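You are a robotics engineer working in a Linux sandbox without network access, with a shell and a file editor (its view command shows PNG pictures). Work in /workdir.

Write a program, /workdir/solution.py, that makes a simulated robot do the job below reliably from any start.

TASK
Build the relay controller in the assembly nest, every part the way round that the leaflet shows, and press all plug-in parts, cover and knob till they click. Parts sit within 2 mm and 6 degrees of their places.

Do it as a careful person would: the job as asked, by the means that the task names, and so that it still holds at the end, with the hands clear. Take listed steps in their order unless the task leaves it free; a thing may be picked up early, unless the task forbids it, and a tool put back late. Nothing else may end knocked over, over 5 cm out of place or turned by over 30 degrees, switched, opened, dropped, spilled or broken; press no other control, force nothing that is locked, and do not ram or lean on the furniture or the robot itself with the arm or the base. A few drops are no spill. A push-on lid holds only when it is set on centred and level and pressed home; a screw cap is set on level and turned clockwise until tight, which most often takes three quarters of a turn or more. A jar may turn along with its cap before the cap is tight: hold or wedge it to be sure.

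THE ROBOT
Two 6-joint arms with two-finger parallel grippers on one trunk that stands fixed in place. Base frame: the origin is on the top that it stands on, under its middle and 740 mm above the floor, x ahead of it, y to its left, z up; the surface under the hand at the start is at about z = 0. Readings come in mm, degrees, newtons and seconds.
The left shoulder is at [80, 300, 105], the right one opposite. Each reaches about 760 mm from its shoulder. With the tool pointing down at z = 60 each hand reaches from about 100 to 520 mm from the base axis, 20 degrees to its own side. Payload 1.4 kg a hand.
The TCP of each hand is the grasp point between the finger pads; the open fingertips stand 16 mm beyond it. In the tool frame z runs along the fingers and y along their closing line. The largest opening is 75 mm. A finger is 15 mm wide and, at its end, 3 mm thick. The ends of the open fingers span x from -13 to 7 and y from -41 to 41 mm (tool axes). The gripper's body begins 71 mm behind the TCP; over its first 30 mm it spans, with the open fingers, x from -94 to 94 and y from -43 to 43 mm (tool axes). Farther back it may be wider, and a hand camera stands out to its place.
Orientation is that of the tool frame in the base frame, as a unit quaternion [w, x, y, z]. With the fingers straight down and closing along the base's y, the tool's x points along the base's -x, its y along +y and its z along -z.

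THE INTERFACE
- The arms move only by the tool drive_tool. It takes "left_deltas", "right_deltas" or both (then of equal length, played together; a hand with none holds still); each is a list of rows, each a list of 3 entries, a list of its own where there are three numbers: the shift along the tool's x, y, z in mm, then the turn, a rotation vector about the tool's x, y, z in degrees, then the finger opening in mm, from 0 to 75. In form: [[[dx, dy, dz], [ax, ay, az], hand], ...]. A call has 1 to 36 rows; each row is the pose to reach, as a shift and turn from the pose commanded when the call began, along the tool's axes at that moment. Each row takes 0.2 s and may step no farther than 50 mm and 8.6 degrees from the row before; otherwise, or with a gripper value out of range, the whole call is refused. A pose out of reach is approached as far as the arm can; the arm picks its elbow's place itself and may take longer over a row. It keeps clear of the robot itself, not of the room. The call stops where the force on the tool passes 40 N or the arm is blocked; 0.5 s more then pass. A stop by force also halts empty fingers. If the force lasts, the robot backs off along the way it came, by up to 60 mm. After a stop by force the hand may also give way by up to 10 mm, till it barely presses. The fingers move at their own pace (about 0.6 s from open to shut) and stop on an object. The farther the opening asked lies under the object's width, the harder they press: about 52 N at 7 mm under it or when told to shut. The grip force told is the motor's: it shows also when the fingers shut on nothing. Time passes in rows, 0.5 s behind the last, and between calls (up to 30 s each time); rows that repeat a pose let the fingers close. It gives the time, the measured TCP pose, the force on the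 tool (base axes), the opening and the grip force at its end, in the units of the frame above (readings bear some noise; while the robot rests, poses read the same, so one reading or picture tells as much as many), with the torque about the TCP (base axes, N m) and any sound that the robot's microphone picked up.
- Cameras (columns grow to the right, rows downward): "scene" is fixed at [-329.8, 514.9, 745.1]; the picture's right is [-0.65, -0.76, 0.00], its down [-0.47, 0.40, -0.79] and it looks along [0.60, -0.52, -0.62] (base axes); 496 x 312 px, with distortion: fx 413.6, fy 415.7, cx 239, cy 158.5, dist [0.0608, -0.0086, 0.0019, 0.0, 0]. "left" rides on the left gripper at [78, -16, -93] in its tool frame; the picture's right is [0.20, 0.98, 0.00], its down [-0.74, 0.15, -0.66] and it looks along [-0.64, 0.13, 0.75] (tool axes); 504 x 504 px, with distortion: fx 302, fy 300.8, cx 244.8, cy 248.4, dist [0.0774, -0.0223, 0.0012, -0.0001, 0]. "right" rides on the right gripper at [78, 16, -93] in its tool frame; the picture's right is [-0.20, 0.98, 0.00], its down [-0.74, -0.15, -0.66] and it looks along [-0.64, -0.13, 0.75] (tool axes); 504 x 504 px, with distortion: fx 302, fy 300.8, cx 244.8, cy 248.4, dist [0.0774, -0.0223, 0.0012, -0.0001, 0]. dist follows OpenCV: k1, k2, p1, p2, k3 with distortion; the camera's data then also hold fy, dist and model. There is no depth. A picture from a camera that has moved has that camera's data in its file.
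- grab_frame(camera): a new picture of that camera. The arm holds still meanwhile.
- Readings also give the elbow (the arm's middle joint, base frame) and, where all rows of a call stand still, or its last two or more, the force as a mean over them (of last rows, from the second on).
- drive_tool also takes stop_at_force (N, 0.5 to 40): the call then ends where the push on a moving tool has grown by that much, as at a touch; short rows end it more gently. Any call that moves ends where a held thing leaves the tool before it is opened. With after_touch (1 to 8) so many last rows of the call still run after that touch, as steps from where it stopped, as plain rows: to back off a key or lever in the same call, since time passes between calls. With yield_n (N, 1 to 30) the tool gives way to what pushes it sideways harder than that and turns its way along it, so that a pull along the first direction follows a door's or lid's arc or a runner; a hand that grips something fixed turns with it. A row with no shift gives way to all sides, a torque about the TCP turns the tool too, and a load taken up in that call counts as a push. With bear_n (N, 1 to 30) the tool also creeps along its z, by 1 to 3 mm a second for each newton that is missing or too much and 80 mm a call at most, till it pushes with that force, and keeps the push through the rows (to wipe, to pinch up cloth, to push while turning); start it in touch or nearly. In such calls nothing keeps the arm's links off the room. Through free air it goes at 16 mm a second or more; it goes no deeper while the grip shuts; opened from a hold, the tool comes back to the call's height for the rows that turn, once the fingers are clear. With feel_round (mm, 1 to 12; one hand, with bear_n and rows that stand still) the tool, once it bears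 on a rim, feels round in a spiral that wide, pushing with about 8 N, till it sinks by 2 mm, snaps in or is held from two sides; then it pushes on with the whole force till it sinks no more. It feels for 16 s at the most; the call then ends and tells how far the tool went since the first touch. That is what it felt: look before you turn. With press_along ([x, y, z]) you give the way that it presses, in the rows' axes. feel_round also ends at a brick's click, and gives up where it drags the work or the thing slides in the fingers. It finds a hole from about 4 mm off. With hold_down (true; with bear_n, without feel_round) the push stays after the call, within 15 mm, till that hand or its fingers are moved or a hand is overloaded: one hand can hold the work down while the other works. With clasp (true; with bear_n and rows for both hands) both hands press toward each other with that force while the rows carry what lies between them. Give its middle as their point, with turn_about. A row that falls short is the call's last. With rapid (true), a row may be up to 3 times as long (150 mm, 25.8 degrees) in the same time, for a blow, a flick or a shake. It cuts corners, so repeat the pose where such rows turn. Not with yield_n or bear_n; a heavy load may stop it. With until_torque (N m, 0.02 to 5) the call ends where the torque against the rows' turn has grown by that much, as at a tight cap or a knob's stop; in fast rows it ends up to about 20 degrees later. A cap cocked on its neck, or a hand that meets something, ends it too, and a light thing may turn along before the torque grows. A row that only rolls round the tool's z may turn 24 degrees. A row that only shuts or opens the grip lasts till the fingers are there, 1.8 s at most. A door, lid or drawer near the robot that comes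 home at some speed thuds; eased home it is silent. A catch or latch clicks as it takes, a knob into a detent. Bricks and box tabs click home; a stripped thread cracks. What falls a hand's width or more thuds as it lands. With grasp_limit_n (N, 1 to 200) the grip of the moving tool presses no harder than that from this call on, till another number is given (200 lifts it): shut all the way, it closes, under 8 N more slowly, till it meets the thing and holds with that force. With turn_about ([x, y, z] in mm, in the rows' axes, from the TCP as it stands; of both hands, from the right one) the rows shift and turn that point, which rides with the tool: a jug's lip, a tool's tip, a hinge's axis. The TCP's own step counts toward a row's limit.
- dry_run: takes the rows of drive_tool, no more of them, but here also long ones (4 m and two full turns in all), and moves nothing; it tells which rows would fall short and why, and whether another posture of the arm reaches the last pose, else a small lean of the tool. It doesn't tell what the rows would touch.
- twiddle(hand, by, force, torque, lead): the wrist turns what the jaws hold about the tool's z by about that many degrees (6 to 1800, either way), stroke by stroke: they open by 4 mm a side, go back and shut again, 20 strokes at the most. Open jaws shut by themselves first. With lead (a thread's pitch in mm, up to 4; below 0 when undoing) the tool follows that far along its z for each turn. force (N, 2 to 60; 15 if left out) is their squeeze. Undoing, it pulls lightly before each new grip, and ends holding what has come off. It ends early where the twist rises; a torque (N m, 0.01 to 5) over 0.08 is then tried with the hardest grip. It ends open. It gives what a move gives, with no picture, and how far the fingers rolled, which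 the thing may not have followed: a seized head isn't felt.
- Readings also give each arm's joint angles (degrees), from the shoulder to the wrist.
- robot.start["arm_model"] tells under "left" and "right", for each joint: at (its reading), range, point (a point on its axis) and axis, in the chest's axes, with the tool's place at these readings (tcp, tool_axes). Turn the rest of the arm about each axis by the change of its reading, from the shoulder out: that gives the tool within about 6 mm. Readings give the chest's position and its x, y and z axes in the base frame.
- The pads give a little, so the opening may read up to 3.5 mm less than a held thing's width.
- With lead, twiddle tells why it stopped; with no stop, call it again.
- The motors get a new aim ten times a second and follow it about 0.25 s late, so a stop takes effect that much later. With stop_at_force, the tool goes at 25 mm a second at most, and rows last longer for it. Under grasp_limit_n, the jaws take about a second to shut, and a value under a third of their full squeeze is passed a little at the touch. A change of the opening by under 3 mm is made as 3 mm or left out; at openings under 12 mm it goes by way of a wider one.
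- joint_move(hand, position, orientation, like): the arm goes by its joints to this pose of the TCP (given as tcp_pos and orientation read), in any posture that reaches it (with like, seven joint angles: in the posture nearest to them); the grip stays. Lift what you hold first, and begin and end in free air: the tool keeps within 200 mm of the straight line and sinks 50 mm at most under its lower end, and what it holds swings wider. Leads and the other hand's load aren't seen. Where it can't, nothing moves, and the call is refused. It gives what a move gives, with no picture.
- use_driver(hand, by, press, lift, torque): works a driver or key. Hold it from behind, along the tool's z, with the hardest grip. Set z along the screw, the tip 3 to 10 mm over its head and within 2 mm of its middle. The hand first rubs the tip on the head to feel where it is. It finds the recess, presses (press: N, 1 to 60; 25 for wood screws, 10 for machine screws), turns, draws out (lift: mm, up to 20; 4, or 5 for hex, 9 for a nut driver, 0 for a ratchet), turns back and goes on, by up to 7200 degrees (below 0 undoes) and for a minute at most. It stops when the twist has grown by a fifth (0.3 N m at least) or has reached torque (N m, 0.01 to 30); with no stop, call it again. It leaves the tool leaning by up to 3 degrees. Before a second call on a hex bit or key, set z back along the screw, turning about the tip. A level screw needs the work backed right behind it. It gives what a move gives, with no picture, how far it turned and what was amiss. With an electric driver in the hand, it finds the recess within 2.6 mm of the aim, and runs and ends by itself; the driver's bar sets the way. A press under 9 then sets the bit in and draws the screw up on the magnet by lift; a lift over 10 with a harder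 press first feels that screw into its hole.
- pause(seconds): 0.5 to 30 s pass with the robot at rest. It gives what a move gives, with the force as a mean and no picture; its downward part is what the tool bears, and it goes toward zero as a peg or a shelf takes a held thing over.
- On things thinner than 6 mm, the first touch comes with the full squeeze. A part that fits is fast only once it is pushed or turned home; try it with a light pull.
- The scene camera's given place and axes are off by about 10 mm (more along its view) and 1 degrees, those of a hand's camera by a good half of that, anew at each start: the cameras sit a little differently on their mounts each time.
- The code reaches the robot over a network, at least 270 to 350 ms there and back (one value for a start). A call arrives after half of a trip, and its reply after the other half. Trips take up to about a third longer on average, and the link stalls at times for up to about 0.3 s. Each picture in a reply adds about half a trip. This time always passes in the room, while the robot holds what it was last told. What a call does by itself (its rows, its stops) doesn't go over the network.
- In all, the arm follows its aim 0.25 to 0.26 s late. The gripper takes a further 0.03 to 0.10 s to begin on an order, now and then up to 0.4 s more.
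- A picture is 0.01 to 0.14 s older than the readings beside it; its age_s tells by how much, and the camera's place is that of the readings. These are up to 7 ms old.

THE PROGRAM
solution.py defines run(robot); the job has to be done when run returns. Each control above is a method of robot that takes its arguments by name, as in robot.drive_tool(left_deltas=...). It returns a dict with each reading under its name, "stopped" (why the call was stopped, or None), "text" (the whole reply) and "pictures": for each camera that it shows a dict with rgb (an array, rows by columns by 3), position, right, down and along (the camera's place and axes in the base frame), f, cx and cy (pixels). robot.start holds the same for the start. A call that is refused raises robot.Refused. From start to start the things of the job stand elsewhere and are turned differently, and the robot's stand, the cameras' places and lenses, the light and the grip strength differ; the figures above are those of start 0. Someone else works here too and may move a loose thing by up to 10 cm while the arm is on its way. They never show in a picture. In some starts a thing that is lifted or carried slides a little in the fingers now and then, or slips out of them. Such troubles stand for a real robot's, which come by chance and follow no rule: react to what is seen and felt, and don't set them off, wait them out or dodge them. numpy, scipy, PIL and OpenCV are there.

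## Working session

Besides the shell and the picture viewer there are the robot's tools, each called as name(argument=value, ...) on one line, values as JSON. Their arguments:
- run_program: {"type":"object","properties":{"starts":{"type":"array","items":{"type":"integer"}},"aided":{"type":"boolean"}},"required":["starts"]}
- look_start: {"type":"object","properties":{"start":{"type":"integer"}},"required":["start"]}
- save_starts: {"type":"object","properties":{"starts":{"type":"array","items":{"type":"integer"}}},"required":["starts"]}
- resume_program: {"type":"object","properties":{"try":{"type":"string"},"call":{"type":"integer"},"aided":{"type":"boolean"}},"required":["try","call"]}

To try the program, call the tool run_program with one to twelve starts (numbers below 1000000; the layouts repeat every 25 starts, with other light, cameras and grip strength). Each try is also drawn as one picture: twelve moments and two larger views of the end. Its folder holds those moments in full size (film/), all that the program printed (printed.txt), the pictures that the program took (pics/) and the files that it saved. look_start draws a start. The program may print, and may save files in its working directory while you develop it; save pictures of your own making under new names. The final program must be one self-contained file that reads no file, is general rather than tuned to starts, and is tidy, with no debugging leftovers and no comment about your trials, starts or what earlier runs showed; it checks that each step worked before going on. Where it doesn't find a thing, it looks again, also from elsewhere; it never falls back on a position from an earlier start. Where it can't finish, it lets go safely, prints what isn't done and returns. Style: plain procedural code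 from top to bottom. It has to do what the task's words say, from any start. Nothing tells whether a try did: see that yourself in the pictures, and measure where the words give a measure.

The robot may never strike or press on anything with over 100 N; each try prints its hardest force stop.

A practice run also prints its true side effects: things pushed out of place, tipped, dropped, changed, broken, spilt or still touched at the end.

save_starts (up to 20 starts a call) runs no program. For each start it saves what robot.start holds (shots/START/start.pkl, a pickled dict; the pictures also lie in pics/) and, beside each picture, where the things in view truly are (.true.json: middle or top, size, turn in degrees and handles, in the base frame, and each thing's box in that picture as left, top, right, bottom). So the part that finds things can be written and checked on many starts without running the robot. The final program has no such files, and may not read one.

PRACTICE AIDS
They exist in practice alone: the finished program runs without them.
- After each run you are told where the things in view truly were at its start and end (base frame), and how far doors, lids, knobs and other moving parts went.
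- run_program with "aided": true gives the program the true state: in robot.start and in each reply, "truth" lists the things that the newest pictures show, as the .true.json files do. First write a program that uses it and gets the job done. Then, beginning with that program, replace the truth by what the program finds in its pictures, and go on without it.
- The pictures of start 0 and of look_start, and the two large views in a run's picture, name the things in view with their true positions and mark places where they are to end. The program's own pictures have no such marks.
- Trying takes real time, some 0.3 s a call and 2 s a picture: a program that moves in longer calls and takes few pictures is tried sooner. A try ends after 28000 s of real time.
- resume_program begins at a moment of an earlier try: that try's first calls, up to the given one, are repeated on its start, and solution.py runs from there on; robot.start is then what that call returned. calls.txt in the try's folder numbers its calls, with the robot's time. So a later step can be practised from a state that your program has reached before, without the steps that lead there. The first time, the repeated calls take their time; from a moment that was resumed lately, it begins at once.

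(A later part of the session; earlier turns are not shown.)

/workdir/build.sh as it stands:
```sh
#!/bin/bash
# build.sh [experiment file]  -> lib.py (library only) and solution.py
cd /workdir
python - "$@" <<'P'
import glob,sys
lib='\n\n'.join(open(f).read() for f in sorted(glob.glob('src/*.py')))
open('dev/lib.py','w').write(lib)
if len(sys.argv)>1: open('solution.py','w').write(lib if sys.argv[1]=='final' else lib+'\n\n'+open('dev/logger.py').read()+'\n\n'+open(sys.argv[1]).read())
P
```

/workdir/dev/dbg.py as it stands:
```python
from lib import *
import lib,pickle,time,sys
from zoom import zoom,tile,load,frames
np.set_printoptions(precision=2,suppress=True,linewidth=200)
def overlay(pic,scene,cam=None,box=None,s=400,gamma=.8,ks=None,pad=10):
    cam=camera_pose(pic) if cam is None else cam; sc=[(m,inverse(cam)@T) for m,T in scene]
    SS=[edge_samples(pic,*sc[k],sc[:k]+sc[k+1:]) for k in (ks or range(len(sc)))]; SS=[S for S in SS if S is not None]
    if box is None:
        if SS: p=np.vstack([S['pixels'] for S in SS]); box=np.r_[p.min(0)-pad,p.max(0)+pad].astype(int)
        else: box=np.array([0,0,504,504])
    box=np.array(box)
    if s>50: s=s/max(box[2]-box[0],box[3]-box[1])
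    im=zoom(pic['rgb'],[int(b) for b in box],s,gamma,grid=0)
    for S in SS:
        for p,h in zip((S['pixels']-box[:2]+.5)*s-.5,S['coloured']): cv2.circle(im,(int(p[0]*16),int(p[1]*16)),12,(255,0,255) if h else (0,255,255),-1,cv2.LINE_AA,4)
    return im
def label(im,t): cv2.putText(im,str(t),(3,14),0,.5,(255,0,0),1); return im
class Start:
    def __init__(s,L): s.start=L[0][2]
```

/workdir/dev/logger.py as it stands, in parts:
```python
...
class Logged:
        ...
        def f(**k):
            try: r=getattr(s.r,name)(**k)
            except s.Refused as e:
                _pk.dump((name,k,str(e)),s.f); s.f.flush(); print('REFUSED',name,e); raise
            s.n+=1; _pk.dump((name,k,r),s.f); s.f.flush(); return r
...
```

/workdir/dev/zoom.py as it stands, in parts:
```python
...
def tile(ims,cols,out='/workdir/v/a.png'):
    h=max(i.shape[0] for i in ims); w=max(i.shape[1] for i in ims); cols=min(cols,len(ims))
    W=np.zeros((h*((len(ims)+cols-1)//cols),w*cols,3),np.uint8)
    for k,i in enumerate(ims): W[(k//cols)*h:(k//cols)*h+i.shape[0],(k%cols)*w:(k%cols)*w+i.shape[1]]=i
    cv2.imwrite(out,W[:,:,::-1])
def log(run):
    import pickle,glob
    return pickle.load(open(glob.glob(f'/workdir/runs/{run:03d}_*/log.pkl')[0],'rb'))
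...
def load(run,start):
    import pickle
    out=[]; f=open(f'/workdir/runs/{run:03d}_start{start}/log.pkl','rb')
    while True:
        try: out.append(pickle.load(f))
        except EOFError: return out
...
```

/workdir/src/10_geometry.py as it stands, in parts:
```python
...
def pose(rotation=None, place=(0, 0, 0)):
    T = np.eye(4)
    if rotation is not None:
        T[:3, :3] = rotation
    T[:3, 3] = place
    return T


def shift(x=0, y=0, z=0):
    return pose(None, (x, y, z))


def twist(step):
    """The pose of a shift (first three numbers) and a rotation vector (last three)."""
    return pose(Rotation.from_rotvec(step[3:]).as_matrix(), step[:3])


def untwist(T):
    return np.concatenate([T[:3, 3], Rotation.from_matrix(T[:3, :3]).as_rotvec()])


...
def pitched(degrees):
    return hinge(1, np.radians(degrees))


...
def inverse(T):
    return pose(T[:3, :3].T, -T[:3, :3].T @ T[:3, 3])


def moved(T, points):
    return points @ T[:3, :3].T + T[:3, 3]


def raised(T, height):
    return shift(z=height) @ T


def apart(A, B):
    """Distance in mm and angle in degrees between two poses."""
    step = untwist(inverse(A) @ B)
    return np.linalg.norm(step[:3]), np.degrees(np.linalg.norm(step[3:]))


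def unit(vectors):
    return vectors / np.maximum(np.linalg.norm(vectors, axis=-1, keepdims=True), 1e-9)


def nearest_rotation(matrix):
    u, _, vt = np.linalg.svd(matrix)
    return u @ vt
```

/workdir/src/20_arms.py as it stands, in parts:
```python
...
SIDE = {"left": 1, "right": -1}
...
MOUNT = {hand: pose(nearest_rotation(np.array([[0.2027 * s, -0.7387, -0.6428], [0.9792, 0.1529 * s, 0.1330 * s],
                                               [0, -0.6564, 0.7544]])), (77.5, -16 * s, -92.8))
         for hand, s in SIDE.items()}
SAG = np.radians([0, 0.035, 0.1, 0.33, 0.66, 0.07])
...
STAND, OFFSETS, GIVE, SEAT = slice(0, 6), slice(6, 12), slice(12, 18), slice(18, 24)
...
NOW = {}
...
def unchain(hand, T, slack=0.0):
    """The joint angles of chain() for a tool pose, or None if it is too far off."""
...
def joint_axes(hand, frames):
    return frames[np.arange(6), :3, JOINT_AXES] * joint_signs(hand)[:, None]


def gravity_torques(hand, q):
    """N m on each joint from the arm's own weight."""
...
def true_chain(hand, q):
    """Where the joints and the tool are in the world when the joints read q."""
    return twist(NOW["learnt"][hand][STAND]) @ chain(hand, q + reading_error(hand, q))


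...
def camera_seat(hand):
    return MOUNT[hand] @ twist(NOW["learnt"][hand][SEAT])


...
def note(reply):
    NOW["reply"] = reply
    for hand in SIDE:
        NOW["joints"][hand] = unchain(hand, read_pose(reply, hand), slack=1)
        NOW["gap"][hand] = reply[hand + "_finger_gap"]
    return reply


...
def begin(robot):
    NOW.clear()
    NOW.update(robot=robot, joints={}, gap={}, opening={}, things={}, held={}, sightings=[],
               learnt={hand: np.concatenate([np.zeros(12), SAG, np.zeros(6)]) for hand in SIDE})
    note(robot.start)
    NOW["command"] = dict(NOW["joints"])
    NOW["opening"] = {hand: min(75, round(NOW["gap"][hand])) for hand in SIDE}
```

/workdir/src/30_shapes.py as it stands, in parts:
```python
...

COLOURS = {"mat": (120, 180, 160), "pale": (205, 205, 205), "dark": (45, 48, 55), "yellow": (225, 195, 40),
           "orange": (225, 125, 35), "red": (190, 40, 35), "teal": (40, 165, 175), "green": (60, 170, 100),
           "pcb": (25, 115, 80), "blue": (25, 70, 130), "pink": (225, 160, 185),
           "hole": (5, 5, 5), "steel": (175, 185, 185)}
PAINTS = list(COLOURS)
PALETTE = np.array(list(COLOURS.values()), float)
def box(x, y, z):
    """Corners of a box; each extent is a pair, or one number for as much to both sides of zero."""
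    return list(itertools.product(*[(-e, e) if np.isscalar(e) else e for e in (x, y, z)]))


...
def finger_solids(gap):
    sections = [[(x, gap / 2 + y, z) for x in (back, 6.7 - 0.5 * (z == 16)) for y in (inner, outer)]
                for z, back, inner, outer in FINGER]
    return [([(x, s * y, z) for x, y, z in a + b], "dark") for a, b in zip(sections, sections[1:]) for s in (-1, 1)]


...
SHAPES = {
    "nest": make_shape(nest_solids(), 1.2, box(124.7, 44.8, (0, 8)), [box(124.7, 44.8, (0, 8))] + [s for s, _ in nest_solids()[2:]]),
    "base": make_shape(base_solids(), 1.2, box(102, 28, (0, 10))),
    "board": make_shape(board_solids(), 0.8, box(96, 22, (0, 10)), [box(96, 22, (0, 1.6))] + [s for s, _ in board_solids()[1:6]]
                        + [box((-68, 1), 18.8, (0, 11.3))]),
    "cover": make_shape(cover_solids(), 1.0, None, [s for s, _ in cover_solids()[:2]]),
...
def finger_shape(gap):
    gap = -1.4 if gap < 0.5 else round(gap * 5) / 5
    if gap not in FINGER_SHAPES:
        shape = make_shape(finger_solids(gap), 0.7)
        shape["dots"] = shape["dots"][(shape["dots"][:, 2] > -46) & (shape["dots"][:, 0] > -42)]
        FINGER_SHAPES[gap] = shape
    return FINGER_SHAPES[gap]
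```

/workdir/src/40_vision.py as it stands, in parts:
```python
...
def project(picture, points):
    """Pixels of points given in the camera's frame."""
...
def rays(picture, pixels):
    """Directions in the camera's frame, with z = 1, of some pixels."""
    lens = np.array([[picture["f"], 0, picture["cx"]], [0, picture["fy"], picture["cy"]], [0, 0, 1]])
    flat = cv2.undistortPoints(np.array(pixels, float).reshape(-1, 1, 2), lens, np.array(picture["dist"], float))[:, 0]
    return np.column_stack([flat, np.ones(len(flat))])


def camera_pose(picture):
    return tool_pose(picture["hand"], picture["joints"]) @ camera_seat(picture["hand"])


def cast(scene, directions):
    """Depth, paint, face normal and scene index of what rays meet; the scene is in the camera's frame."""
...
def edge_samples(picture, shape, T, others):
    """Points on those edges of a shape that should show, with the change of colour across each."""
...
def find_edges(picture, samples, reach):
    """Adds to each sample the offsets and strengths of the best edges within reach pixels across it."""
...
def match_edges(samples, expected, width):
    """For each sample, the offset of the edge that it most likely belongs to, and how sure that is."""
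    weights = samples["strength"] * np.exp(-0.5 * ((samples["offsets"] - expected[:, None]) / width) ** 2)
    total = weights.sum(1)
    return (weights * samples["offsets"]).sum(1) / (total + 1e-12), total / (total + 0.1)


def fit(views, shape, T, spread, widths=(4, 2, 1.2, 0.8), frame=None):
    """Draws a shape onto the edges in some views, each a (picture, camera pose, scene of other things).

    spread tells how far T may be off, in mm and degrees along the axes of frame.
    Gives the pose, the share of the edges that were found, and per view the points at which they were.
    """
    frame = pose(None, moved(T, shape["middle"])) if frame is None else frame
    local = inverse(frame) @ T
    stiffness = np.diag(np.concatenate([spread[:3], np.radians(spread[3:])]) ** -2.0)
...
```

```bash
cd /workdir/src; python - <<'E'
import re
s=open('10_geometry.py').read()
s=s.replace('''def moved(T, points):''','''def adjoint(T):
    """The matrix that turns a small twist in the frame T into the same twist in T's parent frame."""
    matrix = np.kron(np.eye(2), T[:3, :3])
    matrix[:3, 3:] = np.cross(T[:3, 3], T[:3, :3].T).T
    return matrix


def variances(spread):
    """Three spreads in mm and three in degrees, squared."""
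    return np.concatenate([spread[:3], np.radians(spread[3:])]) ** 2.0


def moved(T, points):''')
open('10_geometry.py','w').write(s)

s=open('30_shapes.py').read()
s=s.replace('"mat": (120, 180, 160)','"mat": (135, 180, 172)')
open('30_shapes.py','w').write(s)

s=open('40_vision.py').read()
a=s.index('def fit(')
s=s[:a]+'''def edge_equations(samples, slopes, step, width):
    target, weight = match_edges(samples, slopes @ step, width)
    weight = weight * np.where(samples["coloured"], 1, 0.5) / (4 * max(width, 0.6) ** 2)
    return slopes.T @ (slopes * weight[:, None]), slopes.T @ (weight * target)


def fit(views, shape, T, spread, widths=(4, 2, 1.2, 0.8), frame=None):
    """Draws a shape onto the edges in some views, each a (picture, camera pose, scene of other things).

    spread tells how far T may be off, in mm and degrees along the axes of frame.
    Gives the pose, the share of the edges that were found, and what each view tells, for calibrate().
    """
    frame = pose(None, moved(T, shape["middle"])) if frame is None else frame
    local = inverse(frame) @ T
    stiffness = np.diag(1 / variances(spread))
    state = np.zeros(6)
    for width in widths:
        terms = []
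        for picture, camera, others in views:
            back = inverse(camera)
            carrier = back @ frame @ twist(state)
            samples = edge_samples(picture, shape, carrier @ local, [(s, back @ P) for s, P in others])
            if samples is not None:
                find_edges(picture, samples, int(2.5 * width + 1))
                points = moved(local, samples["points"])
                seen = moved(carrier, points)
                pull = np.column_stack([samples["across"], -(samples["across"] * seen[:, :2]).sum(1) / seen[:, 2]])
                pull = pull * picture["f"] / seen[:, 2:] @ carrier[:3, :3]
                terms.append((picture, carrier, samples, np.hstack([pull, np.cross(points, pull)])))
        if not terms:
            return T, 0.0, []
        step = np.zeros(6)
        for narrow in np.linspace(width, 0.55 * width, 6):
            equations = [edge_equations(samples, slopes, step, narrow) for _, _, samples, slopes in terms]
            step = np.linalg.solve(stiffness + sum(m for m, _ in equations), sum(v for _, v in equations) - stiffness @ state)
        state = untwist(twist(state) @ twist(step))
    sightings = []
    for (picture, carrier, samples, slopes), (matrix, vector) in zip(terms, equations):
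        found = match_edges(samples, slopes @ step, 0.6)[1][samples["coloured"]]
        sightings.append(dict(hand=picture["hand"], joints=picture["joints"], seen=carrier, local=local, matrix=matrix,
                              vector=vector, found=found.sum(), sought=len(found) + 3))
    return frame @ twist(state) @ local, sum(s["found"] for s in sightings) / sum(s["sought"] for s in sightings), sightings


# Colours are judged by the logarithms of red and blue over green, and of the brightness.
# Each row gives a paint, and the mean and the spread of these three along three tilted axes.
TINTS = None


def tint_features(colours):
    logs = np.log(np.asarray(colours, np.float32) + 20)
    return np.stack([logs[..., 0] - logs[..., 1], logs[..., 2] - logs[..., 1], logs.max(-1) - np.log(200)], -1)


def tint_table():
    """For 64 levels of red, green and blue: the odds, from 0 to 255, of each paint."""
    levels = np.arange(64) * 5 + 2.5
    features = tint_features(np.stack(np.meshgrid(levels, levels, levels, indexing="ij"), -1)).reshape(-1, 3)
    odds = np.zeros((len(features), len(PAINTS)), np.float32)
    sd = dict(mat=(.07, .03, .25), pale=(.05, .05, .2), dark=(.12, .12, .35))
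    for k, paint in enumerate(PAINTS[:11]):
        spread = np.array(sd.get(paint, (.22, .14, .25)) if paint != "pink" else (.08, .06, .2))
        odds[:, k] = np.exp(-0.5 * (((features - tint_features(COLOURS[paint])) / spread) ** 2).sum(1)) / spread.prod()
    odds /= odds.sum(1, keepdims=True) + 0.01
    return (odds * 255).astype(np.uint8)


TINT_TABLE = tint_table()


def develop(picture, hand):
    """Adds the joint angles at a picture, its colours balanced on the mat, and the odds of each paint."""
    flange = pose(nearest_rotation(np.column_stack([picture[key] for key in ("right", "down", "along")])), picture["position"])
    colour = picture["rgb"].astype(np.float32)
    red, green, blue = colour[::4, ::4].reshape(-1, 3).T
    mat = (red > 0.62 * green) & (red < 0.86 * green) & (blue > 0.87 * green) & (blue < 1.06 * green) & (green > 80)
    if mat.mean() > 0.04:
        NOW["balance"][hand] = PALETTE[0] / np.median([red[mat], green[mat], blue[mat]], 1)
    colour *= NOW["balance"][hand].astype(np.float32)
    levels = np.minimum(cv2.GaussianBlur(colour, (3, 3), 0.6) // 5, 63).astype(int)
    return dict(picture, hand=hand, joints=unchain(hand, flange @ inverse(MOUNT[hand]), slack=1), gap=NOW["gap"][hand],
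                colour=colour, odds=TINT_TABLE[levels @ (4096, 64, 1)])


def outline_mask(picture, clouds, grow=0):
    """The pixels covered by some convex clouds of points in the camera's frame."""
    mask = np.zeros(picture["rgb"].shape[:2], np.uint8)
    for points in clouds:
        front, behind = points[points[:, 2] > 15], points[points[:, 2] <= 15]
        if len(front):
            part = (front[:, None, 2:] - 15) / (front[:, None, 2:] - behind[:, 2:])
            front = np.vstack([front, (front[:, None] + (behind - front[:, None]) * part).reshape(-1, 3)])
            cv2.fillConvexPoly(mask, cv2.convexHull(project(picture, front).clip(-3e4, 3e4).round().astype(np.int32)), 1)
    return cv2.dilate(mask, np.ones((2 * grow + 1, 2 * grow + 1), np.uint8)) > 0


def own_gripper(picture, grow):
    solids = [points for points, _ in finger_solids(picture["gap"])] + [box((-94, 7), 26 + picture["gap"] / 2, (-66, -60)), box((-70, 2), 43, (-120, -66))]
    back = inverse(camera_seat(picture["hand"]))
    return outline_mask(picture, [moved(back, np.array(points)) for points in solids], grow)


def add_patches(shape, count=90):
    """Points on a shape's faces with their paints, and points that lie just outside its outline."""
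    chance = np.random.default_rng(0)
    found = []
    for direction in unit(np.array(box(1, 1.1, 1.2) + [(0.1, 0, 1), (1, 0.1, 0), (-1, 0.1, 0)])):
        eye = pose(Rotation.align_vectors([-direction], [(0, 0, 1)])[0].as_matrix(), shape["middle"] + 20 * shape["radius"] * direction)
        aims = moved(inverse(eye), chance.uniform(shape["corners"][0], shape["corners"][-1], (300, 3)))
        depth, paint, normal, owner = cast([(shape, inverse(eye))], aims / aims[:, 2:])
        rows = np.column_stack([moved(eye, aims / aims[:, 2:] * depth[:, None]), normal @ eye[:3, :3].T, paint])
        found.append(rows[(owner == 0) & (paint != PAINTS.index("steel")) & (rows[:, 5] > -0.5)])
    found = np.vstack(found)
    found[found[:, 6] == PAINTS.index("hole"), 6] = PAINTS.index("dark")
    weight = np.bincount(found[:, 6].astype(int))[found[:, 6].astype(int)] ** -0.5
    shape["patches"] = found[chance.choice(len(found), count, replace=False, p=weight / weight.sum())]
    gap, halo = 1.5 + 0.04 * shape["radius"], []
    for axis, a, b in itertools.product(range(3), (-1, 1), (-1, 1)):
        first, second = np.eye(3)[(axis + 1) % 3] * a, np.eye(3)[(axis + 2) % 3] * b
        number = int(1.5 + 7 * shape["half"][axis] / shape["radius"])
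        for along in (np.arange(number) + 0.5) / number * 2 - 1:
            halo.append([*(shape["middle"] + (first + second) * (shape["half"] + gap) + np.eye(3)[axis] * along * shape["half"]), *first, *second])
    shape["halo"] = np.array(halo)


def likeness(pictures, shape, poses):
    """From -1 to 1: how well the colours in some pictures agree with a shape at each of several poses."""
    patches, halo = shape["patches"], shape["halo"]
    points = np.vstack([patches[:, :3], halo[:, :3]]).T.astype(np.float32)
    paints, inner = patches[:, 6].astype(int), len(patches)
    main = np.bincount(paints).argmax()
    sums, counts = np.zeros((2, len(poses))), np.zeros((2, len(poses)))
    for picture in pictures:
        local = (inverse(camera_pose(picture)) @ poses).astype(np.float32)
        middle = local[:, :3, :3] @ shape["middle"] + local[:, :3, 3]
        near = np.flatnonzero((np.abs(middle[:, :2]).max(1) < 0.85 * middle[:, 2] + shape["radius"]) & (middle[:, 2] > 20))
        R = local[near, :3, :3]
        seen = (R @ points).transpose(0, 2, 1) + local[near, None, :3, 3]
        pixels = (project(picture, seen) + 0.5).astype(np.int32)
        column, row = pixels[..., 0].clip(0, 503), pixels[..., 1].clip(0, 503)
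        shown = (column == pixels[..., 0]) & (row == pixels[..., 1]) & (seen[..., 2] > 15) & ~picture["hidden"][row, column]
        eye = unit(-(middle[near, None] @ R)[:, 0])
        facing = np.clip(eye @ patches[:, 3:6].T * 2.5 - 0.25, 0, 1)
        edge = (eye @ halo[:, 3:6].T) * (eye @ halo[:, 6:].T) < 0
        odds = picture["odds"]
        inside = odds[row[:, :inner], column[:, :inner], paints] / 127.5 - 1
        outside = (odds[row[:, inner:], column[:, inner:], 0] - odds[row[:, inner:], column[:, inner:], main].astype(float)) / 255
        for k, (value, weight, known) in enumerate([(inside, facing, shown[:, :inner]), (outside, edge, shown[:, inner:])]):
            weight = weight * known / (weight.sum(1, keepdims=True) + 1e-6)
            sums[k, near] += (value * weight).sum(1)
            counts[k, near] += weight.sum(1)
    return np.array([0.6, 0.4]) @ (sums / np.maximum(counts + 0.1, 1))


def hunt(pictures, kind, near=None, slack=(0, 0), tries=3000, keep=30):
    """Likely poses of a thing that rests on the mat, the best first, with their likeness.

    near is a (place, radius) to search in; slack lets the height and the tilt differ, in mm and degrees.
    """
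    shape, chance = SHAPES[kind], NOW["chance"]
    paint = PAINTS.index(TELLTALE[kind])
    rests = np.array(RESTS[kind])[chance.integers(len(RESTS[kind]), size=tries)]
    marks = shape["patches"][shape["patches"][:, 6] == paint][:, :3]
    marks = (rests[:, :3, :3] @ marks[chance.integers(len(marks), size=tries), :, None])[..., 0] + rests[:, :3, 3]
    sights = [np.zeros((0, 7))]
    for picture in pictures:
        _, blobs, stats, _ = cv2.connectedComponentsWithStats(((picture["odds"][..., paint] > 140) & ~picture["hidden"]).astype(np.uint8))
        rows, columns = np.nonzero(blobs)
        area = stats[blobs[rows, columns], cv2.CC_STAT_AREA]
        pick = chance.permutation(np.flatnonzero(area > 5))[:20000]
        if len(pick):
            camera = camera_pose(picture)
            directions = rays(picture, np.column_stack([columns[pick], rows[pick]])) @ camera[:3, :3].T
            sights.append(np.column_stack([np.tile(camera[:3, 3], (len(pick), 1)), directions, area[pick] ** -0.6 * len(area) / len(pick)]))
    sights = np.vstack(sights)
    ground = sights[:, :2] + sights[:, 3:5] * (marks[:, 2].mean() - sights[:, 2:3]) / np.minimum(sights[:, 5:6], -1e-3)
    centre, radius = near or ((350, 0), 900)
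    sights = sights[np.linalg.norm(ground - centre[:2], axis=1) < radius + shape["radius"]]
    if not len(sights):
        return []
    sights = sights[chance.choice(len(sights), tries, p=sights[:, 6] / sights[:, 6].sum())]
    spots = sights[:, :3] + sights[:, 3:6] * (marks[:, 2:] - sights[:, 2:3]) / sights[:, 5:6]
    middles = rests[:, :3, :3] @ shape["middle"] + rests[:, :3, 3]
    states = np.zeros((tries, 6))
    states[:, 5] = chance.uniform(-np.pi, np.pi, tries)
    states[:, :2] = (spots + Rotation.from_rotvec(states[:, 3:]).apply(middles - marks))[:, :2]

    def rate(states, rests):
        poses = np.tile(np.eye(4), (len(states), 1, 1))
        poses[:, :3, :3] = Rotation.from_euler("xyz", states[:, 3:]).as_matrix() @ rests[:, :3, :3]
        poses[:, :3, 3] = states[:, :3] - poses[:, :3, :3] @ shape["middle"]
        poses[:, 2, 3] += rests[:, 2, :3] @ shape["middle"] + rests[:, 2, 3]
        strain = (states[:, 2] / (slack[0] + 1e-6)) ** 2 + (np.degrees(states[:, 3:5]) ** 2).sum(1) / (slack[1] + 1e-6) ** 2
        return poses, likeness(pictures, shape, poses) - 0.02 * strain - (np.linalg.norm(states[:, :2] - centre[:2], axis=1) > radius)

    best = np.argsort(-rate(states, rests)[1])[:keep]
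    states, rests = states[best], rests[best]
    stride = 2.5 + 0.04 * shape["radius"]
    scale = np.array([stride, stride, slack[0] / 2, *np.radians([slack[1] / 2] * 2), 1.2 * stride / shape["radius"]])
    for size in (1.5, 1, 0.7, 0.5, 0.3):
        tried = states[:, None] + chance.normal(size=(len(states), 20, 6)) * scale * size * (np.arange(20) > 0)[:, None]
        poses, scores = rate(tried.reshape(-1, 6), np.repeat(rests, 20, 0))
        best = scores.reshape(-1, 20).argmax(1) + 20 * np.arange(len(states))
        states, poses, scores = tried.reshape(-1, 6)[best], poses[best], scores[best]
    likely = []
    for k in np.argsort(-scores):
        if all(mm > 0.3 * shape["radius"] or degrees > 25 for mm, degrees in (apart(poses[k], T) for T, _ in likely)):
            likely.append((poses[k], scores[k]))
    return likely


TELLTALE = {"nest": "dark", "base": "dark", "board": "blue", "cover": "blue", "yellow relay": "yellow", "teal relay": "teal",
            "fuse": "red", "orange plug": "orange", "green plug": "green", "display": "pcb", "knob": "pale", "tray": "pink",
            "bin": "dark", "leaflet": "pale"}
TOPPLERS = ("yellow relay", "teal relay", "fuse", "orange plug", "green plug")
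RESTS = {kind: [raised(pitched(a), shape["half"][0]) for a in (-90, 90)] if kind in TOPPLERS else [np.eye(4)]
         for kind, shape in SHAPES.items()}
for each in SHAPES.values():
    add_patches(each)
'''
open('40_vision.py','w').write(s)
s=open('20_arms.py').read()
s=s.replace('''things={}, held={}, sightings=[],
''','''things={}, held={}, sightings=[],
               chance=np.random.default_rng(0), balance={hand: np.ones(3) for hand in SIDE},
''')
open('20_arms.py','w').write(s)
E
cat > 50_calibration.py <<'E'
# ---------------------------------------------------------------- calibration
# The readings are off by degrees, so the arms' errors are learnt from every sighting of a thing at rest.

def first_guess_stiffness():
    own = np.concatenate([variances([2, 2, 2, 0.3, 0.3, 0.3]), np.radians([1.2, 2, 2, 2.5, 2, 1.5]) ** 2, (0.4 * SAG + 1e-5) ** 2,
                          variances([6, 6, 6, 0.45, 0.45, 0.45])])
    shared = np.diag(np.concatenate([variances([0, 0, 10, 1.2, 1.2, 0]), np.zeros(18)]))
    return np.linalg.inv(np.diag(np.tile(own, 2)) + np.kron(np.ones((2, 2)), shared))


def resting_error(thing):
    """How far a thing's middle lies above its height at rest, and how it is tilted."""
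    rest, T, middle = thing["rest"], thing["pose"], SHAPES[thing["kind"]]["middle"]
    up = T[:3, :3] @ rest[2, :3]
    return np.array([0, 0, moved(T, middle)[2] - moved(rest, middle)[2], -up[1], up[0], 0])


def calibrate(rounds=3):
    """Adjusts the arms' errors and the poses of the sighted things to all sightings so far."""
    sightings = NOW["sightings"]
    things = list({id(s["thing"]): s["thing"] for s in sightings if s["thing"]}.values())
    column = {id(thing): 48 + 6 * k for k, thing in enumerate(things)}
    guess = np.tile(np.concatenate([np.zeros(12), SAG, np.zeros(6)]), 2)
    for left in range(rounds - 1, -1, -1):
        matrix, vector = np.zeros((48 + 6 * len(things),) * 2), np.zeros(48 + 6 * len(things))
        matrix[:48, :48] = first_guess_stiffness()
        vector[:48] = matrix[:48, :48] @ (guess - np.concatenate([NOW["learnt"][hand] for hand in SIDE]))
        for thing in things:
            at = column[id(thing)] + np.arange(6)
            firmness = 1 / variances([300, 300, 0.3, 0.15, 0.15, 300] if thing["flat"] else [300, 300, 8, 20, 20, 300])
            matrix[at, at] += firmness
            vector[at] -= firmness * resting_error(thing)
        for sighting in sightings:
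            hand, thing, seen = sighting["hand"], sighting["thing"], sighting["seen"]
            frames = true_chain(hand, sighting["joints"])
            camera = frames[-1] @ camera_seat(hand)
            anchor = (thing["pose"] if thing else frames[-1]) @ inverse(sighting["local"])
            error = untwist(inverse(camera @ seen) @ anchor)
            into, from_camera = adjoint(inverse(anchor)), adjoint(inverse(seen))
            slopes = np.zeros((6, 30))
            slopes[:, SEAT] = -from_camera
            noise = np.diag(variances([0.15] * 6))
            at = (0 if hand == "left" else 24) + np.arange(24)
            if thing:
                axes = joint_axes(hand, frames)
                slopes[:, STAND] = -into
                slopes[:, OFFSETS] = -into @ np.hstack([np.cross(frames[:6, :3, 3], axes), axes]).T
                slopes[:, GIVE] = slopes[:, OFFSETS] * gravity_torques(hand, sighting["joints"])
                slopes[:, 24:] = into @ adjoint(pose(None, moved(thing["pose"], SHAPES[thing["kind"]]["middle"])))
                at = np.concatenate([at, column[id(thing)] + np.arange(6)])
                sight = np.concatenate([seen[:3, :3].T @ seen[:3, 3], np.zeros(3)]) * 0.5 / SHAPES[thing["kind"]]["radius"] ** 1.1
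                noise += from_camera @ np.diag(variances([0.5, 0.5, 0.5, 0.1, 0.1, 0.1])) @ from_camera.T + np.outer(sight, sight)
            soften = np.linalg.inv(np.eye(6) + sighting["matrix"] @ noise)
            firm, pull = soften @ sighting["matrix"], soften @ (sighting["vector"] - sighting["matrix"] @ error)
            sighting["misfit"] = pull @ np.linalg.solve(firm + 1e-6 * np.eye(6), pull)
            weight = 1 / (1 + sighting["misfit"] / (25 * 3 ** left))
            slopes = slopes[:, :len(at)]
            matrix[np.ix_(at, at)] += weight * slopes.T @ firm @ slopes
            vector[at] += weight * slopes.T @ pull
        step = np.linalg.solve(matrix, vector)
        for k, hand in enumerate(SIDE):
            NOW["learnt"][hand] = NOW["learnt"][hand] + step[24 * k:24 * k + 24]
        for thing in things:
            middle = pose(None, moved(thing["pose"], SHAPES[thing["kind"]]["middle"]))
            thing["pose"] = middle @ twist(step[column[id(thing)]:][:6]) @ inverse(middle) @ thing["pose"]


def calibrate_seat(picture):
    """Learns where the camera sits from the outline of the open fingers; tells whether they were found."""
    seat = camera_seat(picture["hand"])
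    view = [({key: value for key, value in picture.items() if key != "hidden"}, np.eye(4), [])]
    best = (None, 0, [])
    for attempt in range(16):
        start = shift(*NOW["chance"].normal(0, 5 * (attempt > 0), 3)) @ inverse(seat)
        result = fit(view, finger_shape(picture["gap"]), start, [10, 10, 10, 0.5, 0.5, 0.5], (12, 8, 5, 3, 1.5, 0.8), np.eye(4))
        best = max(best, result, key=lambda r: r[1])
        if best[1] > 0.78 and attempt > 1:
            break
    if best[1] > 0.6:
        NOW["sightings"].append(dict(best[2][0], thing=None))
        calibrate(5)
    return best[1]
E
cd ..; ./build.sh; cd dev; cat > t_cal.py <<'E'
from dbg import *
from lay import things as truth
def pictures(run,n):
    L=load(run,n); begin(Start(L)); out=[]
    for h in SIDE: out.append(develop(L[0][2]['pictures'][h],h))
    for name,k,r in L[1:]:
        if name=='grab_frame': out.append(develop(r['pictures'][k['camera']],k['camera']))
        else: note(r)
    return out
def boot(n,verbose=False):
    P=pictures(11,n); t=time.time()
    qs=[calibrate_seat(p) for p in P[:4]]; t1=time.time()-t
    for p in P: p['hidden']=own_gripper(p,3)
    found={}
    for i,p in enumerate(P[2:]):
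        for kind in ('nest','tray','base','board','cover'):
            for T,sc in hunt([p],kind,slack=(15,3),tries=1500,keep=15)[:2]:
                if sc<.25: break
                T2,q,S=fit([(p,camera_pose(p),[])],SHAPES[kind],T,[10,10,15,3,3,4],(5,3,2,1.2,.8))
                if verbose: print(i,kind,round(sc,2),round(q,2),T2[:3,3],S and S[0]['sought'])
                if q>.5: found.setdefault(kind,[]).append((S[0]['found'],T2,S[0])); break
    for kind,F in found.items():
        F.sort(key=lambda f:-f[0]); th=dict(kind=kind,pose=F[0][1],rest=np.eye(4),flat=True); NOW['things'][kind]=th
        NOW['sightings']+=[dict(s,thing=th) for _,T,s in F if apart(T,F[0][1])[0]<70 and (apart(T,F[0][1])[1]<15)]
    calibrate(8)
    print(n,'seat',np.round(qs,2),'t %.1f %.1f'%(t1,time.time()-t),' '.join(f"{s['hand'][0]}{s['thing']['kind'][:3] if s['thing'] else ''}:{s['misfit']:.0f}" for s in NOW['sightings']))
    tr=dict(truth(n)); print('   ',[(k,(th['pose'][:2,3]-tr[k]['centre'][:2]).round().tolist()) for k,th in NOW['things'].items() if k in tr])
    return P
if __name__=='__main__':
    boot(int(sys.argv[1]),True)
E
python t_cal.py 2
```

```text
0 nest 0.52 0.81 [381.31 166.06  -3.72] 470
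0 tray 0.43 0.37 [1128.69  -22.22  -18.35] 145
0 tray 0.41 0.35 [1135.59  -58.79   -9.13] 133
0 base 0.6 0.88 [338.07 434.62   1.77] 306
0 board 0.26 0.85 [535.31 210.68  -1.48] 143
1 nest 0.26 0.26 [ 766.59 -384.89   14.95] 111
1 nest 0.26 0.42 [ 442.54 -552.11    5.66] 224
1 tray 0.46 0.21 [1147.73  121.64   -1.1 ] 74
1 tray 0.45 0.29 [1198.64  106.26   -6.02] 37
1 base 0.4 0.65 [ 226.55 -418.78   34.56] 183
2 nest 0.33 0.31 [ 82.75 483.66  -2.98] 643
2 nest 0.31 0.16 [ 53.97 519.18  -8.86] 545
2 base 0.73 0.86 [337.56 438.32   2.07] 371
2 board 0.36 0.79 [532.84 216.12  -1.93] 277
3 nest 0.4 0.46 [  90.04 -537.71   14.08] 528
3 nest 0.36 0.29 [  73.07 -531.33    5.57] 493
3 base 0.57 0.36 [ 192.07 -438.42   18.83] 192
3 base 0.55 0.48 [  55.87 -298.88   -1.86] 224
4 nest 0.29 0.52 [828.5  734.09  -5.23] 171
4 base 0.65 0.86 [333.56 440.17  -0.31] 217
5 nest 0.29 0.51 [ 137.73 -577.29  -11.85] 302
5 base 0.43 0.44 [ 276.06 -387.79   -3.8 ] 424
5 base 0.42 0.58 [ 216.56 -430.91   15.99] 351
6 nest 0.77 0.87 [378.07 165.66  -5.76] 578
6 tray 0.86 0.85 [185.63 -23.74 -10.25] 530
6 base 0.41 0.68 [ 66.76 305.41   3.04] 176
6 board 0.67 0.86 [531.7  209.72  -4.81] 404
7 nest 0.49 0.89 [371.91 155.19 -12.42] 285
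7 tray 0.86 0.86 [174.24 -29.19  -3.8 ] 577
7 base 0.47 0.48 [  56.85 -228.86    7.63] 199
7 base 0.41 0.69 [  73.75 -299.29   56.71] 163
8 nest 0.72 0.88 [382.01 167.4   -5.82] 465
8 tray 0.58 0.89 [190.75 -24.23  -7.04] 303
8 base 0.45 0.61 [ 67.35 304.46  -0.57] 127
8 board 0.58 0.85 [535.52 213.33  -6.05] 277
8 cover 0.65 0.86 [776.16 302.32  -4.01] 348
9 nest 0.47 0.86 [375.13 159.4   -8.87] 288
9 tray 0.51 0.88 [176.35 -23.9    1.48] 247
9 base 0.38 0.4 [  62.4  -242.45    1.7 ] 145
9 base 0.36 0.63 [  44.08 -268.8   -13.58] 113
10 nest 0.68 0.83 [373.76 172.49 -13.87] 480
10 base 0.42 0.6 [538.4  226.6  -30.44] 207
10 board 0.56 0.83 [527.91 217.85 -17.67] 261
10 cover 0.61 0.85 [767.23 306.1  -20.26] 315
11 nest 0.28 0.27 [ 788.74 -204.92   -0.52] 263
11 base 0.43 0.73 [ 700.99 -144.54   -1.72] 236
12 nest 0.39 0.82 [371.47 174.21 -13.88] 264
12 base 0.73 0.84 [328.46 441.25  -6.73] 203
13 nest 0.35 0.26 [ 385.49 -504.09    5.42] 642
13 nest 0.3 0.19 [ 348.49 -621.1     4.08] 634
13 base 0.45 0.41 [ 285.89 -435.91    1.44] 185
13 base 0.44 0.6 [ 244.24 -476.77  -21.92] 359
2 seat [0.8  0.86 0.85 0.82] t 0.6 4.1 l:1 r:4 l:2 r:4 lnes:1 lnes:2 rnes:1 rnes:1 lbas:7 lbas:5 lbas:1 lboa:9 lboa:2 lboa:14 lboa:3 lboa:4 rtra:1 ltra:1 rtra:3 lcov:0 lcov:1
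    [('base', [-6.0, -2.0]), ('board', [-9.0, 2.0]), ('tray', [-8.0, -0.0]), ('cover', [-9.0, 5.0])]
```

```bash
cd /workdir/dev; sed -i 's/if q>.5: found/if q>.75: found/' t_cal.py; cat > /tmp/m.py <<'E'
import sys; sys.path.insert(0,'/workdir/dev')
from t_cal import *
ims=[]; ST={}
for n in (0,1,2,3,4,5,8,9,10,12,16,21):
    P=boot(n); ST[n]=pickle.dumps({k:v for k,v in NOW.items() if k not in('robot','reply')})
    if n in(0,2,9,12):
        X,Y=np.meshgrid(np.arange(1000,-150,-2.),np.arange(850,-850,-2.),indexing='ij'); G=np.stack([X,Y,0*X],-1); best=np.zeros(X.shape); im=np.zeros(X.shape+(3,),np.uint8)
        for p in P[2:]:
            c=moved(inverse(camera_pose(p)),G); u=project(p,c).astype(np.float32); ok=(c[...,2]>50)&(u>0).all(-1)&(u<503).all(-1)&(np.abs(c[...,:2]).max(-1)<c[...,2])
            ok&=cv2.remap(p['hidden'].astype(np.uint8),u,None,0)==0
            w=ok*(camera_pose(p)[2,3]/np.linalg.norm(c,axis=-1)+cv2.remap(p['odds'][...,0].copy(),u,None,1)/1500); m=w>best; best[m]=w[m]; im[m]=cv2.remap(p['colour'],u,None,1).clip(0,255)[m]
        for x in range(-100,1001,100): cv2.putText(im,str(x),(0,(1000-x)//2+4),0,.4,(255,0,0)); im[(1000-x)//2,::6]=(255,0,0)
        for y in range(-800,801,100): cv2.putText(im,str(y),((850-y)//2-12,570),0,.4,(255,0,0)); im[::6,(850-y)//2]=(255,0,0)
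        ims.append(im)
pickle.dump(ST,open('st11.pkl','wb')); tile(ims,2)
E
python /tmp/m.py
```

```text
0 seat [0.84 0.86 0.85 0.87] t 0.6 4.6 l:0 r:1 l:1 r:0 lboa:8 lboa:5 lboa:3 lboa:7 lboa:4 rnes:2 lnes:4 rnes:2 rnes:1 rtra:1 rtra:2 rbas:19 lbas:17 lbas:3 lcov:1 lcov:2 lcov:2 lcov:3
    [('board', [-12.0, 3.0]), ('tray', [-7.0, 3.0]), ('base', [-10.0, 6.0]), ('cover', [-13.0, 5.0])]
1 seat [0.87 0.85 0.81 0.83] t 0.6 4.6 l:1 r:0 l:1 r:1 lnes:2 lnes:1 rnes:2 rnes:2 lbas:15 lbas:7 lboa:1 lboa:4 lboa:12 lboa:11 lboa:3 lboa:579 lcov:1 lcov:2 lcov:0 lcov:1 lcov:1 rtra:9 ltra:3 ltra:1 rtra:2
    [('base', [-8.0, 9.0]), ('board', [-12.0, 10.0]), ('cover', [-13.0, 6.0]), ('tray', [-1.0, 8.0])]
2 seat [0.8  0.86 0.85 0.82] t 0.6 4.2 l:1 r:4 l:2 r:4 lnes:1 lnes:2 rnes:1 rnes:1 lbas:7 lbas:5 lbas:1 lboa:9 lboa:2 lboa:14 lboa:3 lboa:4 rtra:1 ltra:1 rtra:3 lcov:0 lcov:1
    [('base', [-6.0, -2.0]), ('board', [-9.0, 2.0]), ('tray', [-8.0, -0.0]), ('cover', [-9.0, 5.0])]
3 seat [0.88 0.88 0.86 0.83] t 0.7 4.9 l:0 r:1 l:1 r:2 lnes:1 lnes:1 lnes:1 rnes:1 rnes:1 lbas:1 lbas:1 lboa:3 lboa:4 lboa:1 ltra:1 rtra:1 rtra:3 lcov:0 lcov:0
    [('base', [-9.0, 3.0]), ('board', [-12.0, 2.0]), ('tray', [-11.0, 1.0]), ('cover', [-11.0, 3.0])]
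4 seat [0.88 0.86 0.85 0.87] t 0.6 4.9 l:1 r:1 l:1 r:2 lnes:2 lnes:2 rnes:2 lbas:810 lbas:2 lboa:3 lboa:2 lboa:1 ltra:0 rtra:1 rtra:1 lcov:2 lcov:1
    [('base', [-6.0, -4.0]), ('board', [-1.0, -8.0]), ('tray', [-9.0, -1.0]), ('cover', [-4.0, -7.0])]
5 seat [0.88 0.84 0.87 0.84] t 0.7 4.8 l:1 r:1 l:2 r:2 lnes:1 lnes:2 lnes:1 lnes:1 rnes:2 lboa:4 lboa:6 ltra:0 rtra:5 lcov:2 lcov:2 lcov:1 lbas:3 lbas:5 lbas:278
    [('board', [3.0, -2.0]), ('tray', [-1.0, -2.0]), ('cover', [4.0, -2.0]), ('base', [0.0, -5.0])]
8 seat [0.81 0.86 0.84 0.8 ] t 0.6 4.3 l:1 r:1 l:2 r:0 lbas:17 lbas:9 lboa:9 lboa:6 lboa:9 lboa:6 lnes:2 lnes:2 rnes:1 ltra:2 rtra:0 ltra:3 rtra:1 lcov:3 lcov:40
    [('base', [-13.0, -4.0]), ('board', [-13.0, 4.0]), ('tray', [-10.0, 1.0]), ('cover', [-13.0, 8.0])]
9 seat [0.87 0.87 0.85 0.88] t 0.6 5.1 l:1 r:3 l:2 r:3 lbas:28 lbas:4 lbas:31 rnes:3 rnes:5 rnes:4 lnes:5 rtra:1 rtra:2 rtra:20 rboa:17 lcov:2 rcov:3 rcov:2 lcov:1
    [('base', [-14.0, -10.0]), ('tray', [-22.0, -16.0]), ('board', [-19.0, -7.0]), ('cover', [-15.0, -8.0])]
10 seat [0.87 0.85 0.87 0.81] t 0.7 5.0 l:1 r:1 l:1 r:2 lnes:2 lnes:1 lnes:1 lnes:2 rnes:0 lbas:1 lbas:6 lboa:1 lboa:3 lboa:6 lboa:5 ltra:1 ltra:5 rtra:1 lcov:1 lcov:1
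    [('base', [-4.0, 9.0]), ('board', [-9.0, 5.0]), ('tray', [-4.0, 4.0]), ('cover', [-6.0, 9.0])]
12 seat [0.87 0.83 0.88 0.84] t 0.7 5.2 l:2 r:3 l:4 r:6 lnes:0 lnes:1 rnes:1 lbas:10 lbas:6 lboa:6 lboa:5 lboa:5 lcov:2 lcov:6 lcov:5 ltra:1 ltra:2
    [('base', [-8.0, 6.0]), ('board', [-8.0, 0.0]), ('cover', [-7.0, 3.0]), ('tray', [-8.0, 0.0])]
16 seat [0.88 0.87 0.86 0.78] t 1.4 5.6 l:1 r:1 l:2 r:2 lnes:2 lnes:1 lnes:2 rnes:1 rnes:1 lbas:38 lboa:1 lboa:4 lboa:3 lboa:3 rtra:1 rtra:39 lcov:7 lcov:5
    [('base', [8.0, -1.0]), ('board', [3.0, -3.0]), ('tray', [1.0, -1.0]), ('cover', [3.0, -1.0])]
21 seat [0.82 0.85 0.83 0.86] t 0.7 4.9 l:0 r:1 l:1 r:1 lnes:1 lnes:0 lnes:1 rnes:0 lbas:3 lboa:12 lboa:1 lboa:1 ltra:0 lcov:1 lcov:1
    [('base', [3.0, -3.0]), ('board', [-2.0, -1.0]), ('tray', [-2.0, -1.0]), ('cover', [0.0, -2.0])]
```

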